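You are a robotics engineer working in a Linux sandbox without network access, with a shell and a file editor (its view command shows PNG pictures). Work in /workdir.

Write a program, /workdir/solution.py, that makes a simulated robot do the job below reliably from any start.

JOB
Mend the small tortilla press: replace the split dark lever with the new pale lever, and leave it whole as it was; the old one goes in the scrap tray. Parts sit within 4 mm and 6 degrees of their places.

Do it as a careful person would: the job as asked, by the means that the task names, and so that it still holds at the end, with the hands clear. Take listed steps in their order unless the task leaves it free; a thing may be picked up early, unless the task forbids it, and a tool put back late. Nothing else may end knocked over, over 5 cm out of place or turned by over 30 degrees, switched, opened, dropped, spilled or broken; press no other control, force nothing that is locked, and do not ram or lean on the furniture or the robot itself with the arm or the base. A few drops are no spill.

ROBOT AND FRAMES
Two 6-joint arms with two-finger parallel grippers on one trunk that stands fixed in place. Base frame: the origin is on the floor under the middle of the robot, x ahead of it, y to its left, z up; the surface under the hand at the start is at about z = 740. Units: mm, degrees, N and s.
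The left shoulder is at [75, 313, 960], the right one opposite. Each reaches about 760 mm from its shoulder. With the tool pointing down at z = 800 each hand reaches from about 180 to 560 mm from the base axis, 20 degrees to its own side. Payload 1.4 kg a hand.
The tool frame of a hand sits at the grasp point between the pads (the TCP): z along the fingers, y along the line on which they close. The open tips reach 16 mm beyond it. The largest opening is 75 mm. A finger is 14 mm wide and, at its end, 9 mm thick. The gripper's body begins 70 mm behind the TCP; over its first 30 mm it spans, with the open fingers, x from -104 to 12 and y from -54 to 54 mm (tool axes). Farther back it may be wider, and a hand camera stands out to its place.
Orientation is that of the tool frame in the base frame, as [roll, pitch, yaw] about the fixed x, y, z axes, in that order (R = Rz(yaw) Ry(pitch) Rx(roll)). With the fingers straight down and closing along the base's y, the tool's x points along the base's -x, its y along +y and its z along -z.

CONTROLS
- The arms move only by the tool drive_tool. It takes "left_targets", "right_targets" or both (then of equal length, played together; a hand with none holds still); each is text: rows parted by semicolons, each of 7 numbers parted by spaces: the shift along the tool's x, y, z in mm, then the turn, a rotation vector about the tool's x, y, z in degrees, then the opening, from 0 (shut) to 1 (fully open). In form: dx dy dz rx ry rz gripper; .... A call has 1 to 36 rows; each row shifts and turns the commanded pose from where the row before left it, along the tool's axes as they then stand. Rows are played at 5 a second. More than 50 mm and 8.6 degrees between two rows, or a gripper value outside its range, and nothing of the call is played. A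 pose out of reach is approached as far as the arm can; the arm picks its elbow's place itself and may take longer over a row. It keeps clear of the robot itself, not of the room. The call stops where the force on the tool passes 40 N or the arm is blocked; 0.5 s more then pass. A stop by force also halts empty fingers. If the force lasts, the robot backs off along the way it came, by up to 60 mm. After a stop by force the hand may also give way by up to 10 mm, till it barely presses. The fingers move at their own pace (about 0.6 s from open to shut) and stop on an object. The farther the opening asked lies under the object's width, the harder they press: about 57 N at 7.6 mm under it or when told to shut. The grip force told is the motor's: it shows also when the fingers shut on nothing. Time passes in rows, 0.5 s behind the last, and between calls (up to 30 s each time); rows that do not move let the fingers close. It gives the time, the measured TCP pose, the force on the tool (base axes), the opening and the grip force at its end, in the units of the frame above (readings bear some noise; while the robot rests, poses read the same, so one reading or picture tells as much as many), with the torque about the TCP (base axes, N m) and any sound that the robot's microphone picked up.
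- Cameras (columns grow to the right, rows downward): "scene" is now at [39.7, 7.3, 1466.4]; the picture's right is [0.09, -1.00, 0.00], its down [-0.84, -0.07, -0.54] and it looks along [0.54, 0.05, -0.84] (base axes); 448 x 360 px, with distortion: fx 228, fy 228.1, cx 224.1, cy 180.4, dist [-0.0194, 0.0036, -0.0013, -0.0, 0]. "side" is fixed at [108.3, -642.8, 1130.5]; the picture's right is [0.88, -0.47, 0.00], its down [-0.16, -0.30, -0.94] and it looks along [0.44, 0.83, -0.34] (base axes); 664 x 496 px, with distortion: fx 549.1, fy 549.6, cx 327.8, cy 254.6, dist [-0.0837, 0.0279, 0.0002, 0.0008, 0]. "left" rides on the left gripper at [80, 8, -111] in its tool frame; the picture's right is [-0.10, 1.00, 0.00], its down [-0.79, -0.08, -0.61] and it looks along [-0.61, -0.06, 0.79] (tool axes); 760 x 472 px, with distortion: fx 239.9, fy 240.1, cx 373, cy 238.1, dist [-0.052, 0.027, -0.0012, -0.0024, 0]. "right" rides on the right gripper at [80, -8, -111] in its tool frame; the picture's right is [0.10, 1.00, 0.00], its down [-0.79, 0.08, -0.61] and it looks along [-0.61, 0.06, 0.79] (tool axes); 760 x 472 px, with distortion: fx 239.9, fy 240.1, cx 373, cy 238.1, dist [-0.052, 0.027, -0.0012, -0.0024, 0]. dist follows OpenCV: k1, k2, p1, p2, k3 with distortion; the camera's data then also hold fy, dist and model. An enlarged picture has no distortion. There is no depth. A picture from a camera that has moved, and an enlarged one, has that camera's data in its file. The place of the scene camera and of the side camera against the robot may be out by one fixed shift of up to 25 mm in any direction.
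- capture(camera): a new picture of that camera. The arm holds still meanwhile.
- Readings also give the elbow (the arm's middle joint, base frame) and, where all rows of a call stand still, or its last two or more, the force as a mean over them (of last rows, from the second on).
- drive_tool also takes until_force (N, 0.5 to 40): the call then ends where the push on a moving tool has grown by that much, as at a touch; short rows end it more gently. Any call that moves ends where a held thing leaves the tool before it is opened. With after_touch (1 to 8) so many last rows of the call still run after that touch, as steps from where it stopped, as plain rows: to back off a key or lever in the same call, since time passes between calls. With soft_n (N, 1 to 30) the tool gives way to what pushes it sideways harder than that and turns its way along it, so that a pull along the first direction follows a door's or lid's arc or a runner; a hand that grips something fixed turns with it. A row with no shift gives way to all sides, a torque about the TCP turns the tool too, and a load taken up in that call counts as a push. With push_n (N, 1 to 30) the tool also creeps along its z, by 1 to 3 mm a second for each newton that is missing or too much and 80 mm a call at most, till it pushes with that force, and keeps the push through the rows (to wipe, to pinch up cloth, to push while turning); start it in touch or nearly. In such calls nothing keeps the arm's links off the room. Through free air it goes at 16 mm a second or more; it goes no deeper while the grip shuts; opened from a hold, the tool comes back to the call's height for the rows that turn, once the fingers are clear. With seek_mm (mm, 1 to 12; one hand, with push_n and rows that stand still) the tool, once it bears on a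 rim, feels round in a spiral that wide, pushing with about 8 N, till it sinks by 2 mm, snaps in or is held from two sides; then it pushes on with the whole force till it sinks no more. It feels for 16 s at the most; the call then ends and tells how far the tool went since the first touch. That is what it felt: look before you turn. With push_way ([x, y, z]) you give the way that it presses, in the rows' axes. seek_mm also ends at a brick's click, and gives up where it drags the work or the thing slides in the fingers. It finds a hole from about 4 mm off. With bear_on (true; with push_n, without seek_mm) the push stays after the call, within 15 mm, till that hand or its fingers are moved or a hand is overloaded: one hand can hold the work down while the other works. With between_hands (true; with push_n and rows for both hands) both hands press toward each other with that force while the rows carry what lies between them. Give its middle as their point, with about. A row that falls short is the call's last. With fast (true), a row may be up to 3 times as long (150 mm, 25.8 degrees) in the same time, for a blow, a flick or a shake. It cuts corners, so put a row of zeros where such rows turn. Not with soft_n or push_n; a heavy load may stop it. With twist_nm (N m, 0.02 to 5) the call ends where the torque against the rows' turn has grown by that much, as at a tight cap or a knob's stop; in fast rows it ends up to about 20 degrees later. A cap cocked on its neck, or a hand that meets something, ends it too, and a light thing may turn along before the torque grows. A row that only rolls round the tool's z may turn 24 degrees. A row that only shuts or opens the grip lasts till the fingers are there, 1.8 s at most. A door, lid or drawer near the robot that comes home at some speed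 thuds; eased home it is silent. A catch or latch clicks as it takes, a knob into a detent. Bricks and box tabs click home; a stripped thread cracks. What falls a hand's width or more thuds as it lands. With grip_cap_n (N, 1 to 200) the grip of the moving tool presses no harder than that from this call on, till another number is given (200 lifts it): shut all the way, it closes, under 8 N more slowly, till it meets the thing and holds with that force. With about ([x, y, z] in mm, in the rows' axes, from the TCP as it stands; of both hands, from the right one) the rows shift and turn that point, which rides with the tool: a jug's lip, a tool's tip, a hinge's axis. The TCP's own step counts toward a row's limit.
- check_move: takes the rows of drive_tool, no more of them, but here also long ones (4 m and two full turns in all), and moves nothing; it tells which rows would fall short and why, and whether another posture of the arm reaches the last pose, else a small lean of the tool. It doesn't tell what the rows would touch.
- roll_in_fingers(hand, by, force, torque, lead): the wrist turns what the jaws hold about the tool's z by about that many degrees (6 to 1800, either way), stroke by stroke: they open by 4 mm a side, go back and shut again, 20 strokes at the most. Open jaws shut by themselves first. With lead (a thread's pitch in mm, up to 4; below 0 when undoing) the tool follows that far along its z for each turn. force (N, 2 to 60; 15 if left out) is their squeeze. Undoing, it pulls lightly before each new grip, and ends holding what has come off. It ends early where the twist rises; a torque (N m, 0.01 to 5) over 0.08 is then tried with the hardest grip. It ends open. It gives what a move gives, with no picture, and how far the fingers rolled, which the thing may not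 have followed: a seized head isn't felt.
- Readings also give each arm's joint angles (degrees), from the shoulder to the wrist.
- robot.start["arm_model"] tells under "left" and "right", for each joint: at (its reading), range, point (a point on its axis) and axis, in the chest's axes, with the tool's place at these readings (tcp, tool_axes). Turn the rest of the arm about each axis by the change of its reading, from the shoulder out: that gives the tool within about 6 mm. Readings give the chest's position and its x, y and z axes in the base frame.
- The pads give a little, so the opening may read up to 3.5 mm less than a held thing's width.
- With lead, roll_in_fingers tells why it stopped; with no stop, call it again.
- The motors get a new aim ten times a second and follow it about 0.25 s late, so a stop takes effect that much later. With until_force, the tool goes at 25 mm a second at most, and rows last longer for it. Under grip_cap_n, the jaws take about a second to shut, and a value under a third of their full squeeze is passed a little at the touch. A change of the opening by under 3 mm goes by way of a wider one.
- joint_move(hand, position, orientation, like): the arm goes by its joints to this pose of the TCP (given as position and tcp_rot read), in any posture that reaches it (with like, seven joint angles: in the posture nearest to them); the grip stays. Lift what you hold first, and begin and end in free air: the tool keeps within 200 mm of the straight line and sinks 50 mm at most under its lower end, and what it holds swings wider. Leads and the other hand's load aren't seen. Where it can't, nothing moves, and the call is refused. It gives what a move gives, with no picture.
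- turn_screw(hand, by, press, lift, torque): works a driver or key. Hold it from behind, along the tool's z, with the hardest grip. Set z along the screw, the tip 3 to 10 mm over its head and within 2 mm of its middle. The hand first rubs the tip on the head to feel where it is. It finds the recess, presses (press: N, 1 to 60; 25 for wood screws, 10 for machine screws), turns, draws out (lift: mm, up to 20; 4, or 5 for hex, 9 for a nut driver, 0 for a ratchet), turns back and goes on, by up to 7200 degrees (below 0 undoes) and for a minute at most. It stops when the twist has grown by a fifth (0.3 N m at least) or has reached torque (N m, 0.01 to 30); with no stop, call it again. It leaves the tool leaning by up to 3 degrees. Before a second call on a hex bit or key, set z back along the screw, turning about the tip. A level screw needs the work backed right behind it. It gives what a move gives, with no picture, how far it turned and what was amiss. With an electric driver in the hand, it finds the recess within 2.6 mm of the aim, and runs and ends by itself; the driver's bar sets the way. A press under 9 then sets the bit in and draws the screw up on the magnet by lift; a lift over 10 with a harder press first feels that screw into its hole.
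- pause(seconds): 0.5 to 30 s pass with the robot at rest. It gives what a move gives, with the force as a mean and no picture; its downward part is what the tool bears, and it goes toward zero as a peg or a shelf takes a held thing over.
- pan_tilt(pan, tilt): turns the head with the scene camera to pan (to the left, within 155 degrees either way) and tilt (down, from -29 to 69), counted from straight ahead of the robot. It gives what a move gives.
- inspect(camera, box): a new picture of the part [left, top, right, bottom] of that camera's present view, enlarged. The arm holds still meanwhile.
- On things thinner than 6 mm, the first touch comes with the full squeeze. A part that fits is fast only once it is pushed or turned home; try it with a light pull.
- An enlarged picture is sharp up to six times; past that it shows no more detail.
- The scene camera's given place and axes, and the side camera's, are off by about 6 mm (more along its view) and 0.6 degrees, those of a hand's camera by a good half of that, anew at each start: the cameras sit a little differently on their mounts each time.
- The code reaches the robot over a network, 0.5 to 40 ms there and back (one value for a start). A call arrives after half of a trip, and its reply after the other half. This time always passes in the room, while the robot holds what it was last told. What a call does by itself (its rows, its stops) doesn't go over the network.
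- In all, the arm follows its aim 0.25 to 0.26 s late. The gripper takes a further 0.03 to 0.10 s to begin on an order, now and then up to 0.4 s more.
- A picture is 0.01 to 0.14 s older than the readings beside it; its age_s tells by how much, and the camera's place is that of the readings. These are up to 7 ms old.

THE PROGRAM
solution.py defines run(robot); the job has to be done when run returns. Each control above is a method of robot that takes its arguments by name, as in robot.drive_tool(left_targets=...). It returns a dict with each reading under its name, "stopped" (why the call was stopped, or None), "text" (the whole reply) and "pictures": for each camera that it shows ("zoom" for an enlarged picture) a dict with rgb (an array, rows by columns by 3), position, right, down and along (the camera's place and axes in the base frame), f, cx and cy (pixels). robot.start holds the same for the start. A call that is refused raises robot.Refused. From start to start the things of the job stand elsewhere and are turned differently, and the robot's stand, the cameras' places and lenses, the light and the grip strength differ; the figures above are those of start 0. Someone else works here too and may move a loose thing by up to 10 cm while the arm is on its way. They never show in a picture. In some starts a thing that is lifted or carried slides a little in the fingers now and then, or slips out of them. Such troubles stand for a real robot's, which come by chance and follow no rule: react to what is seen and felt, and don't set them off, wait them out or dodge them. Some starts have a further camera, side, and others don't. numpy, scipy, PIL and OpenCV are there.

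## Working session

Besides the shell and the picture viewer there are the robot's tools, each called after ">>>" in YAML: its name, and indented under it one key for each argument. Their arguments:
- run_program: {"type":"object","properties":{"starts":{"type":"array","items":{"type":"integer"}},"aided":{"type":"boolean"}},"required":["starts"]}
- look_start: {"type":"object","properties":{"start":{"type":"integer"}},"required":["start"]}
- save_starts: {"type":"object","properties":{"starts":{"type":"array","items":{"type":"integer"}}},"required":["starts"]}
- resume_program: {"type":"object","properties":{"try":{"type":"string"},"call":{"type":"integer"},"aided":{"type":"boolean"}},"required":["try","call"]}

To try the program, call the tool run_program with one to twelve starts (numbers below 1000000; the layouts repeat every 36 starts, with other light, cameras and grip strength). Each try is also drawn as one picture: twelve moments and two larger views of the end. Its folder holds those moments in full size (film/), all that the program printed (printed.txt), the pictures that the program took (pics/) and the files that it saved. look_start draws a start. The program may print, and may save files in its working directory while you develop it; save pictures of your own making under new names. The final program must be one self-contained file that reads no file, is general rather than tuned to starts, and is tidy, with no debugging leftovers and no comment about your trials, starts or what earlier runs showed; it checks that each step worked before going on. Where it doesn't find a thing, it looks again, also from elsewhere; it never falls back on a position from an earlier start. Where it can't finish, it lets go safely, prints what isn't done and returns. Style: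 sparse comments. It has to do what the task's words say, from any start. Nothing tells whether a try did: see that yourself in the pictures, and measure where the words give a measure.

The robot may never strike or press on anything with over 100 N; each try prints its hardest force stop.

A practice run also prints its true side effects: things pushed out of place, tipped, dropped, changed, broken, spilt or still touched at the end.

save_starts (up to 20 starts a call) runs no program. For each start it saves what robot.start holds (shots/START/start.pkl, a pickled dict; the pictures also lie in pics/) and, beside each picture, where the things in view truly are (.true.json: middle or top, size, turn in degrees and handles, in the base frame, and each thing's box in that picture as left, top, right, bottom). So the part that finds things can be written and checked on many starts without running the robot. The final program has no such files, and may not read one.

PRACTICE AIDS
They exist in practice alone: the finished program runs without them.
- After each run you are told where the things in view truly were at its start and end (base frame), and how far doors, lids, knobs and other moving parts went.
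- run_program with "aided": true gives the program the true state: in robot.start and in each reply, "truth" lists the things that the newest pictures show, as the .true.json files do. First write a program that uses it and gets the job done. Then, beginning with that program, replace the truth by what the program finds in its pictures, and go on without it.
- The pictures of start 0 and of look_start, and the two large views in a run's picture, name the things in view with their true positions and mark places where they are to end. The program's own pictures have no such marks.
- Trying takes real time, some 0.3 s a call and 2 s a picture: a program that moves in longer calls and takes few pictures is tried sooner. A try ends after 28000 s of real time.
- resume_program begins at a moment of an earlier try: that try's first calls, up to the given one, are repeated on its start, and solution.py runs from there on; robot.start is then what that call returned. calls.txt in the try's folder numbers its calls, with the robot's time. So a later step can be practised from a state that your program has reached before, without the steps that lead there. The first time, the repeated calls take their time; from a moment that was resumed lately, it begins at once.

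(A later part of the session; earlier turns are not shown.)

View /tmp/m.png

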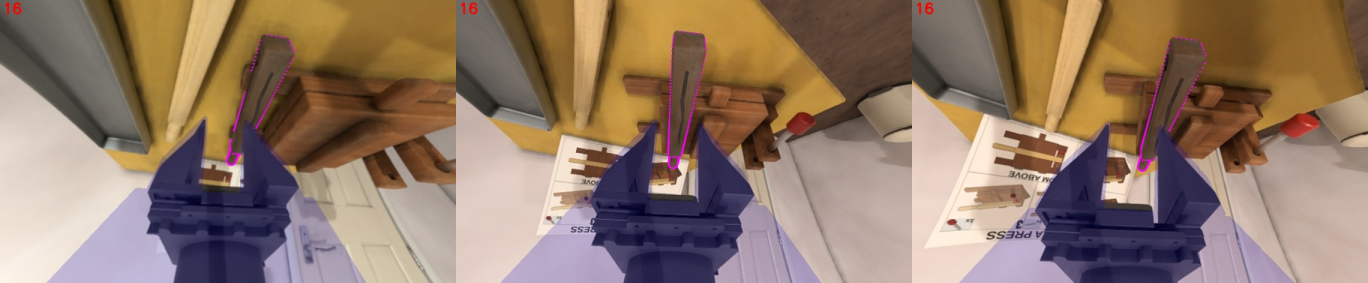

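```bash
cd /workdir/dev; cat mk.sh; sh mk.sh; cp ../solution.py final073.py; wc ../solution.py; grep -n -i -E "truth|pickle|imwrite|open\(|debug|dbg|TODO|start [0-9]|trial" ../solution.py; python -m pyflakes ../solution.py 2>&1 | head; awk 'length>140' ../solution.py | wc -l
```

```text
cd /workdir/dev; python3 build.py geo.py kin.py shapes.py vision.py arm.py room.py plan.py job.py $@ && cd .. && python3 -c "import solution"
 1759 10861 86195 ../solution.py
python3.13: No module named pyflakes
0
```

>>> run_program:
  starts: [472,473,474,475,476,477,478,479,480,481,482,483]

```text
start 472: the program ran to its end; ended at 429 s after 225 calls; force stops 0; side effects: none; picture: runs/073_start472/film.png
truly, at the start (base frame, mm): small tortilla press middle [450.0, 128.0, 798.0], turned -93.0 degrees; new pale lever middle [344.0, -94.0, 754.0], turned 6.0 degrees; red-knobbed pivot pin middle [448.0, 249.0, 838.0], turned -93.0 degrees; split dark lever middle [450.0, 113.0, 838.0], turned -93.0 degrees; mend tray top [362.0, -250.0, 744.0], turned -90.0 degrees; small tortilla press lid middle [449.0, 137.0, 797.0], turned to -0.0 degrees (shut 0.0, open 105.0); scrap tray middle [362.0, -250.0, 757.0], turned -90.0 degrees; leaflet middle [708.0, 42.0, 873.0], turned -91.0 degrees
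truly, at the end (base frame, mm): small tortilla press middle [450.0, 128.0, 798.0], turned -93.0 degrees; new pale lever middle [451.0, 113.0, 838.0], turned -93.0 degrees; red-knobbed pivot pin middle [448.0, 249.0, 838.0], turned -92.0 degrees; split dark lever middle [363.0, -247.0, 758.0], turned 180.0 degrees; mend tray top [362.0, -249.0, 744.0], turned -90.0 degrees; scrap tray middle [362.0, -249.0, 757.0], turned -90.0 degrees; small tortilla press lid middle [449.0, 137.0, 797.0], turned to -0.0 degrees (shut 0.0, open 105.0)
truly, parts that move: small tortilla press lid turns from 0 (shut) to 105 (open) degrees: -0 at the start, -0 to -0 on the way, -0 at the end
Setback: the pale lever isn't where it was.
Done: the pale lever is pinned in the press and the dark one lies in the scrap tray.

start 473: the program ran to its end; ended at 472 s after 261 calls; force stops 0; side effects: none; picture: runs/073_start473/film.png
truly, at the start (base frame, mm): small tortilla press middle [525.0, 35.0, 798.0], turned -65.0 degrees; new pale lever middle [562.0, -180.0, 754.0], turned -4.0 degrees; red-knobbed pivot pin middle [465.0, 140.0, 838.0], turned -65.0 degrees; split dark lever middle [531.0, 21.0, 838.0], turned -65.0 degrees; mend tray top [562.0, -300.0, 744.0], turned -90.0 degrees; small tortilla press lid middle [519.0, 42.0, 797.0], turned to -0.0 degrees (shut 0.0, open 105.0); scrap tray middle [562.0, -300.0, 757.0], turned -90.0 degrees
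truly, at the end (base frame, mm): small tortilla press middle [525.0, 35.0, 798.0], turned -65.0 degrees; new pale lever middle [531.0, 21.0, 838.0], turned -65.0 degrees; red-knobbed pivot pin middle [466.0, 140.0, 838.0], turned -65.0 degrees; split dark lever middle [561.0, -302.0, 758.0], turned 0.0 degrees; mend tray top [562.0, -300.0, 744.0], turned -90.0 degrees; scrap tray middle [562.0, -300.0, 757.0], turned -90.0 degrees
truly, parts that move: small tortilla press lid turns from 0 (shut) to 105 (open) degrees: -0 at the start, -0 to -0 on the way, -0 at the end
Setback: the pale lever isn't where it was.
Done: the pale lever is pinned in the press and the dark one lies in the scrap tray.

start 474: the program ran to its end; ended at 375 s after 222 calls; force stops 0; side effects: none; picture: runs/073_start474/film.png
truly, at the start (base frame, mm): small tortilla press middle [486.0, 176.0, 798.0], turned -93.0 degrees; new pale lever middle [534.0, -15.0, 754.0], turned -2.0 degrees; red-knobbed pivot pin middle [483.0, 297.0, 838.0], turned -93.0 degrees; split dark lever middle [485.0, 161.0, 838.0], turned -93.0 degrees; mend tray top [512.0, -150.0, 744.0], turned -90.0 degrees; scrap tray middle [512.0, -150.0, 757.0], turned -90.0 degrees; small tortilla press lid middle [484.0, 185.0, 797.0], turned to -0.0 degrees (shut 0.0, open 105.0)
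truly, at the end (base frame, mm): small tortilla press middle [486.0, 176.0, 798.0], turned -93.0 degrees; new pale lever middle [485.0, 161.0, 838.0], turned -93.0 degrees; red-knobbed pivot pin middle [484.0, 297.0, 838.0], turned -93.0 degrees; split dark lever middle [511.0, -152.0, 758.0], turned -2.0 degrees; mend tray top [512.0, -150.0, 744.0], turned -90.0 degrees; small tortilla press lid middle [484.0, 185.0, 797.0], turned to -0.0 degrees (shut 0.0, open 105.0)
truly, parts that move: small tortilla press lid turns from 0 (shut) to 105 (open) degrees: -0 at the start, -0 to -0 on the way, -0 at the end
Done: the pale lever is pinned in the press and the dark one lies in the scrap tray.

start 475: the program ran to its end; ended at 448 s after 269 calls; force stops 0; side effects: none; picture: runs/073_start475/film.png
truly, at the start (base frame, mm): small tortilla press middle [397.0, 4.0, 798.0], turned -104.0 degrees; new pale lever middle [446.0, -202.0, 754.0], turned 4.0 degrees; red-knobbed pivot pin middle [418.0, 123.0, 838.0], turned -104.0 degrees; split dark lever middle [393.0, -11.0, 838.0], turned -104.0 degrees; mend tray top [412.0, -300.0, 744.0], turned -90.0 degrees; small tortilla press lid middle [397.0, 13.0, 797.0], turned to -0.0 degrees (shut 0.0, open 105.0); scrap tray middle [412.0, -300.0, 757.0], turned -90.0 degrees
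truly, at the end (base frame, mm): small tortilla press middle [397.0, 4.0, 798.0], turned -104.0 degrees; new pale lever middle [393.0, -11.0, 838.0], turned -105.0 degrees; red-knobbed pivot pin middle [418.0, 123.0, 838.0], turned -105.0 degrees; split dark lever middle [412.0, -296.0, 758.0], turned -180.0 degrees; mend tray top [412.0, -300.0, 744.0], turned -90.0 degrees; scrap tray middle [412.0, -300.0, 757.0], turned -90.0 degrees
truly, parts that move: small tortilla press lid turns from 0 (shut) to 105 (open) degrees: -0 at the start, -0 to -0 on the way, -0 at the end
Done: the pale lever is pinned in the press and the dark one lies in the scrap tray.

start 476: the program ran to its end; ended at 457 s after 270 calls; force stops 0; side effects: none; picture: runs/073_start476/film.png
truly, at the start (base frame, mm): small tortilla press middle [518.0, 200.0, 798.0], turned -40.0 degrees; new pale lever middle [505.0, -38.0, 754.0], turned 174.0 degrees; red-knobbed pivot pin middle [421.0, 271.0, 838.0], turned -40.0 degrees; split dark lever middle [530.0, 190.0, 838.0], turned -40.0 degrees; mend tray top [527.0, -172.0, 744.0], turned 82.0 degrees; small tortilla press lid middle [510.0, 203.0, 797.0], turned to -0.0 degrees (shut 0.0, open 105.0); scrap tray middle [527.0, -172.0, 757.0], turned 82.0 degrees
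truly, at the end (base frame, mm): small tortilla press middle [518.0, 200.0, 798.0], turned -40.0 degrees; new pale lever middle [529.0, 188.0, 838.0], turned -41.0 degrees; red-knobbed pivot pin middle [421.0, 271.0, 838.0], turned -41.0 degrees; split dark lever middle [526.0, -177.0, 758.0], turned -9.0 degrees; mend tray top [527.0, -172.0, 744.0], turned 82.0 degrees; small tortilla press lid middle [510.0, 203.0, 797.0], turned to -0.0 degrees (shut 0.0, open 105.0)
truly, parts that move: small tortilla press lid turns from 0 (shut) to 105 (open) degrees: -0 at the start, -0 to -0 on the way, -0 at the end
Done: the pale lever is pinned in the press and the dark one lies in the scrap tray.

start 477: the program ran to its end; ended at 429 s after 252 calls; force stops 0; side effects: none; picture: runs/073_start477/film.png
truly, at the start (base frame, mm): small tortilla press middle [496.0, 57.0, 798.0], turned -80.0 degrees; new pale lever middle [536.0, -138.0, 754.0], turned 4.0 degrees; red-knobbed pivot pin middle [466.0, 174.0, 838.0], turned -80.0 degrees; split dark lever middle [499.0, 42.0, 838.0], turned -80.0 degrees; mend tray top [512.0, -250.0, 744.0], turned -90.0 degrees; small tortilla press lid middle [492.0, 65.0, 797.0], turned to -0.0 degrees (shut 0.0, open 105.0); scrap tray middle [512.0, -250.0, 757.0], turned -90.0 degrees
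truly, at the end (base frame, mm): small tortilla press middle [496.0, 58.0, 798.0], turned -80.0 degrees; new pale lever middle [499.0, 42.0, 838.0], turned -80.0 degrees; red-knobbed pivot pin middle [466.0, 174.0, 838.0], turned -80.0 degrees; split dark lever middle [515.0, -250.0, 758.0], turned -1.0 degrees; mend tray top [512.0, -250.0, 744.0], turned -90.0 degrees; scrap tray middle [512.0, -250.0, 757.0], turned -90.0 degrees
truly, parts that move: small tortilla press lid turns from 0 (shut) to 105 (open) degrees: -0 at the start, -0 to -0 on the way, -0 at the end
Done: the pale lever is pinned in the press and the dark one lies in the scrap tray.

start 478: the program ran to its end; ended at 748 s after 334 calls; force stops 0; side effects: mend lever old on the floor; mend lever old was dropped, not set down; picture: runs/073_start478/film.png
truly, at the start (base frame, mm): small tortilla press middle [562.0, 171.0, 798.0], turned -59.0 degrees; new pale lever middle [500.0, -68.0, 754.0], turned -6.0 degrees; red-knobbed pivot pin middle [493.0, 269.0, 838.0], turned -59.0 degrees; split dark lever middle [569.0, 157.0, 838.0], turned -59.0 degrees; mend tray top [512.0, -200.0, 744.0], turned -90.0 degrees; small tortilla press lid middle [556.0, 177.0, 797.0], turned to -0.0 degrees (shut 0.0, open 105.0); scrap tray middle [512.0, -200.0, 757.0], turned -90.0 degrees
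truly, at the end (base frame, mm): small tortilla press middle [562.0, 171.0, 798.0], turned -59.0 degrees; new pale lever middle [571.0, 158.0, 838.0], turned -58.0 degrees; red-knobbed pivot pin middle [493.0, 270.0, 838.0], turned -59.0 degrees; split dark lever middle [123.0, 405.0, 14.0], turned 178.0 degrees; mend tray top [512.0, -200.0, 744.0], turned -90.0 degrees; scrap tray middle [512.0, -200.0, 757.0], turned -90.0 degrees
truly, parts that move: small tortilla press lid turns from 0 (shut) to 105 (open) degrees: -0 at the start, -0 to -0 on the way, -0 at the end
Setback: the dark lever doesn't come up.
Setback: the right arm fell short: stopped in row 10 (right hand): the held thing left the tool; the commanded pose is now the measured one.
Setback: the dark lever isn't to be seen.
Setback: the dark lever isn't to be seen.
Setback: the dark lever isn't to be seen.
Setback: the dark lever isn't to be seen.
Setback: the dark lever isn't to be seen.
Setback: the dark lever isn't to be seen.
Setback: the dark lever isn't where it was.
Setback: the dark lever isn't where it was.
Setback: the dark lever isn't to be seen.
Setback: the dark lever isn't to be seen.
The dark lever is given up; mending the press all the same.
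Not done: the dark lever isn't seen in the scrap tray.

start 479: the program ran to its end; ended at 401 s after 239 calls; force stops 0; side effects: none; picture: runs/073_start479/film.png
truly, at the start (base frame, mm): small tortilla press middle [442.0, 5.0, 798.0], turned -56.0 degrees; new pale lever middle [517.0, -234.0, 754.0], turned 2.0 degrees; red-knobbed pivot pin middle [368.0, 99.0, 838.0], turned -56.0 degrees; split dark lever middle [451.0, -8.0, 838.0], turned -56.0 degrees; mend tray top [462.0, -350.0, 744.0], turned -90.0 degrees; scrap tray middle [462.0, -350.0, 757.0], turned -90.0 degrees; small tortilla press lid middle [436.0, 10.0, 797.0], turned to -0.0 degrees (shut 0.0, open 105.0)
truly, at the end (base frame, mm): small tortilla press middle [442.0, 5.0, 798.0], turned -56.0 degrees; new pale lever middle [451.0, -8.0, 838.0], turned -56.0 degrees; red-knobbed pivot pin middle [367.0, 99.0, 838.0], turned -56.0 degrees; split dark lever middle [462.0, -350.0, 758.0], turned 0.0 degrees; mend tray top [462.0, -350.0, 744.0], turned -90.0 degrees; scrap tray middle [462.0, -350.0, 757.0], turned -90.0 degrees
truly, parts that move: small tortilla press lid turns from 0 (shut) to 105 (open) degrees: -0 at the start, -0 to -0 on the way, -0 at the end
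Done: the pale lever is pinned in the press and the dark one lies in the scrap tray.

start 480: the program ran to its end; ended at 384 s after 234 calls; force stops 0; side effects: none; picture: runs/073_start480/film.png
truly, at the start (base frame, mm): small tortilla press middle [369.0, 54.0, 798.0], turned -89.0 degrees; new pale lever middle [418.0, -159.0, 754.0], turned -171.0 degrees; red-knobbed pivot pin middle [358.0, 174.0, 838.0], turned -89.0 degrees; split dark lever middle [370.0, 39.0, 838.0], turned -89.0 degrees; mend tray top [412.0, -300.0, 744.0], turned -90.0 degrees; small tortilla press lid middle [367.0, 62.0, 797.0], turned to -0.0 degrees (shut 0.0, open 105.0); scrap tray middle [412.0, -300.0, 757.0], turned -90.0 degrees
truly, at the end (base frame, mm): small tortilla press middle [370.0, 54.0, 798.0], turned -89.0 degrees; new pale lever middle [370.0, 39.0, 838.0], turned -89.0 degrees; red-knobbed pivot pin middle [358.0, 174.0, 838.0], turned -89.0 degrees; split dark lever middle [413.0, -298.0, 758.0], turned 179.0 degrees; mend tray top [412.0, -300.0, 744.0], turned -90.0 degrees; scrap tray middle [412.0, -300.0, 757.0], turned -90.0 degrees
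truly, parts that move: small tortilla press lid turns from 0 (shut) to 105 (open) degrees: -0 at the start, -0 to -0 on the way, -0 at the end
Done: the pale lever is pinned in the press and the dark one lies in the scrap tray.

start 481: the program ran to its end; ended at 469 s after 278 calls; force stops 0; side effects: none; picture: runs/073_start481/film.png
truly, at the start (base frame, mm): small tortilla press middle [537.0, 56.0, 798.0], turned -72.0 degrees; new pale lever middle [511.0, -180.0, 754.0], turned 172.0 degrees; red-knobbed pivot pin middle [492.0, 168.0, 838.0], turned -72.0 degrees; split dark lever middle [542.0, 41.0, 838.0], turned -72.0 degrees; mend tray top [512.0, -300.0, 744.0], turned -90.0 degrees; scrap tray middle [512.0, -300.0, 757.0], turned -90.0 degrees; small tortilla press lid middle [533.0, 63.0, 797.0], turned to -0.0 degrees (shut 0.0, open 105.0)
truly, at the end (base frame, mm): small tortilla press middle [537.0, 56.0, 798.0], turned -72.0 degrees; new pale lever middle [543.0, 41.0, 838.0], turned -72.0 degrees; red-knobbed pivot pin middle [493.0, 168.0, 838.0], turned -72.0 degrees; split dark lever middle [511.0, -304.0, 758.0], turned -179.0 degrees; mend tray top [512.0, -300.0, 744.0], turned -90.0 degrees; scrap tray middle [512.0, -300.0, 757.0], turned -90.0 degrees
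truly, parts that move: small tortilla press lid turns from 0 (shut) to 105 (open) degrees: -0 at the start, -0 to -0 on the way, -0 at the end
Done: the pale lever is pinned in the press and the dark one lies in the scrap tray.

start 482: the program ran to its end; ended at 383 s after 226 calls; force stops 0; side effects: none; picture: runs/073_start482/film.png
truly, at the start (base frame, mm): small tortilla press middle [434.0, 12.0, 798.0], turned -83.0 degrees; new pale lever middle [424.0, -181.0, 754.0], turned -3.0 degrees; red-knobbed pivot pin middle [410.0, 130.0, 838.0], turned -83.0 degrees; split dark lever middle [436.0, -3.0, 838.0], turned -83.0 degrees; mend tray top [412.0, -300.0, 744.0], turned -90.0 degrees; small tortilla press lid middle [431.0, 20.0, 797.0], turned to -0.0 degrees (shut 0.0, open 105.0); scrap tray middle [412.0, -300.0, 757.0], turned -90.0 degrees
truly, at the end (base frame, mm): small tortilla press middle [434.0, 12.0, 798.0], turned -83.0 degrees; new pale lever middle [437.0, -3.0, 838.0], turned -83.0 degrees; red-knobbed pivot pin middle [411.0, 130.0, 838.0], turned -82.0 degrees; split dark lever middle [412.0, -300.0, 758.0], turned -179.0 degrees; mend tray top [412.0, -300.0, 744.0], turned -90.0 degrees; scrap tray middle [412.0, -300.0, 757.0], turned -90.0 degrees
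truly, parts that move: small tortilla press lid turns from 0 (shut) to 105 (open) degrees: -0 at the start, -0 to -0 on the way, -0 at the end
Done: the pale lever is pinned in the press and the dark one lies in the scrap tray.

start 483: the program ran to its end; ended at 413 s after 245 calls; force stops 0; side effects: none; picture: runs/073_start483/film.png
truly, at the start (base frame, mm): small tortilla press middle [509.0, 170.0, 798.0], turned -112.0 degrees; new pale lever middle [498.0, -51.0, 754.0], turned 5.0 degrees; red-knobbed pivot pin middle [546.0, 285.0, 838.0], turned -112.0 degrees; split dark lever middle [504.0, 156.0, 838.0], turned -112.0 degrees; mend tray top [512.0, -200.0, 744.0], turned -90.0 degrees; small tortilla press lid middle [510.0, 179.0, 797.0], turned to -0.0 degrees (shut 0.0, open 105.0); scrap tray middle [512.0, -200.0, 757.0], turned -90.0 degrees
truly, at the end (base frame, mm): small tortilla press middle [509.0, 171.0, 798.0], turned -112.0 degrees; new pale lever middle [504.0, 155.0, 838.0], turned -112.0 degrees; red-knobbed pivot pin middle [547.0, 285.0, 838.0], turned -112.0 degrees; split dark lever middle [516.0, -200.0, 758.0], turned 180.0 degrees; mend tray top [512.0, -200.0, 744.0], turned -90.0 degrees; small tortilla press lid middle [511.0, 179.0, 797.0], turned to -0.0 degrees (shut 0.0, open 105.0); scrap tray middle [512.0, -200.0, 757.0], turned -90.0 degrees
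truly, parts that move: small tortilla press lid turns from 0 (shut) to 105 (open) degrees: -0 at the start, -0 to -0 on the way, -0 at the end
Done: the pale lever is pinned in the press and the dark one lies in the scrap tray.
```

View /workdir/runs/073_start478/film.png

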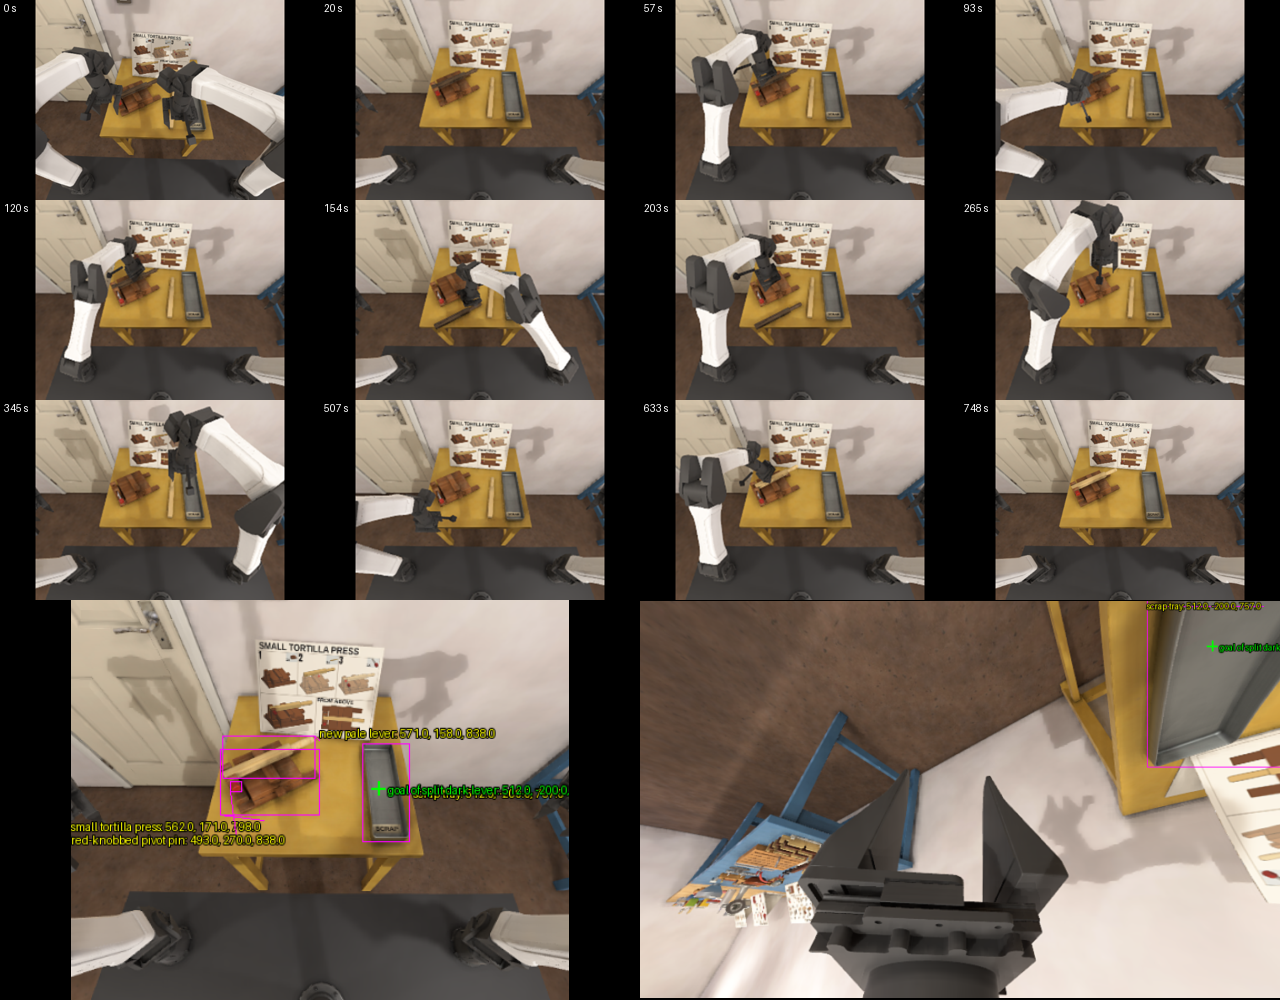

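```bash
cd /workdir/runs/073_start478; ls; ls pics | head -80; sed -n 1,140p calls.txt | cut -c1-220
```

```text
calls.txt
film
film.png
pics
printed.txt
solution.py
000_left.json
000_left.png
000_right.json
000_right.png
000_scene.json
000_scene.png
000_side.json
000_side.png
008_scene.json
008_scene.png
009_zoom.json
009_zoom.png
010_zoom.json
010_zoom.png
011_zoom.json
011_zoom.png
016_zoom.json
016_zoom.png
017_right.json
017_right.png
023_zoom.json
023_zoom.png
024_left.json
024_left.png
028_left.json
028_left.png
032_left.json
032_left.png
038_left.json
038_left.png
043_left.json
043_left.png
048_left.json
048_left.png
054_left.json
054_left.png
062_left.json
062_left.png
066_left.json
066_left.png
069_left.json
069_left.png
079_left.json
079_left.png
082_left.json
082_left.png
095_right.json
095_right.png
098_right.json
098_right.png
106_right.json
106_right.png
119_zoom.json
119_zoom.png
120_zoom.json
120_zoom.png
121_zoom.json
121_zoom.png
122_zoom.json
122_zoom.png
126_left.json
126_left.png
131_right.json
131_right.png
134_right.json
134_right.png
142_right.json
142_right.png
152_zoom.json
152_zoom.png
153_zoom.json
153_zoom.png
156_left.json
156_left.png
160_zoom.json
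160_zoom.png
161_zoom.json
161_zoom.png
164_right.json
164_right.png
1 1.1 s pan_tilt
2 1.9 s drive_tool
3 2.6 s drive_tool
4 7.6 s drive_tool
5 14.6 s drive_tool
6 14.6 s capture
7 14.6 s inspect
8 18.7 s inspect
9 19.8 s inspect
10 27.1 s drive_tool
11 27.8 s drive_tool
12 27.8 s inspect
13 28.7 s capture
14 37.8 s drive_tool
15 43.0 s drive_tool
16 43.7 s drive_tool
17 43.7 s inspect
18 44.6 s capture
19 56.9 s drive_tool
20 57.6 s drive_tool
21 57.6 s capture
22 63.9 s drive_tool
23 64.6 s drive_tool
24 64.6 s capture
25 67.2 s drive_tool
26 68.3 s drive_tool
27 69.4 s drive_tool
28 70.1 s drive_tool
29 70.2 s capture
30 74.0 s drive_tool
31 75.9 s drive_tool
32 76.6 s drive_tool
33 76.6 s capture
34 79.7 s drive_tool
35 80.8 s drive_tool
36 81.6 s drive_tool
37 81.6 s capture
38 84.8 s drive_tool
39 85.9 s drive_tool
40 87.0 s drive_tool
41 87.7 s drive_tool
42 87.8 s capture
43 89.5 s drive_tool
44 90.8 s drive_tool
45 92.8 s drive_tool
46 98.3 s drive_tool
47 99.0 s drive_tool
48 99.0 s capture
49 106.9 s drive_tool
50 107.6 s drive_tool
51 107.6 s capture
52 111.8 s drive_tool
53 112.5 s drive_tool
54 112.5 s capture
55 114.2 s drive_tool
56 115.9 s drive_tool
57 117.0 s drive_tool
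58 118.2 s drive_tool
59 118.9 s drive_tool
60 120.2 s drive_tool
61 122.7 s drive_tool
62 122.8 s capture
63 129.9 s drive_tool
64 129.9 s capture
65 132.3 s drive_tool
66 133.4 s drive_tool
67 134.1 s drive_tool
68 135.4 s drive_tool
69 136.8 s drive_tool
70 138.7 s drive_tool
71 145.9 s drive_tool
72 153.1 s drive_tool
73 153.8 s drive_tool
74 153.8 s capture
75 157.3 s drive_tool
76 158.1 s drive_tool
77 158.1 s capture
78 159.9 s drive_tool
79 161.4 s drive_tool
80 162.6 s drive_tool
81 163.3 s drive_tool
82 164.6 s drive_tool
83 167.2 s drive_tool
84 167.2 s capture
85 169.7 s drive_tool
86 170.8 s drive_tool
87 172.1 s drive_tool
88 174.3 s drive_tool
89 175.0 s drive_tool
90 175.7 s drive_tool
91 177.0 s drive_tool
92 178.4 s drive_tool
93 180.3 s drive_tool
94 188.0 s drive_tool
95 188.0 s inspect
96 192.8 s inspect
97 195.7 s inspect
98 197.1 s inspect
99 203.3 s drive_tool
100 204.1 s drive_tool
101 204.1 s capture
102 210.8 s drive_tool
103 218.2 s drive_tool
104 218.9 s drive_tool
105 218.9 s capture
106 222.3 s drive_tool
107 223.0 s drive_tool
108 223.0 s capture
109 224.7 s drive_tool
110 226.6 s drive_tool
111 227.8 s drive_tool
112 228.5 s drive_tool
113 229.8 s drive_tool
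114 232.3 s drive_tool
115 232.3 s capture
116 236.0 s drive_tool
117 236.7 s joint_move
118 237.4 s joint_move
119 238.1 s drive_tool
120 238.9 s drive_tool
121 240.4 s drive_tool
122 242.3 s drive_tool
123 249.6 s drive_tool
124 249.6 s inspect
125 253.8 s inspect
126 264.6 s drive_tool
127 264.6 s capture
128 271.2 s drive_tool
129 275.7 s drive_tool
130 276.4 s drive_tool
131 276.4 s inspect
132 280.7 s inspect
133 291.0 s drive_tool
134 291.1 s capture
135 298.0 s drive_tool
136 302.7 s drive_tool
137 303.4 s drive_tool
138 303.4 s inspect
139 308.3 s inspect
140 319.4 s drive_tool
```

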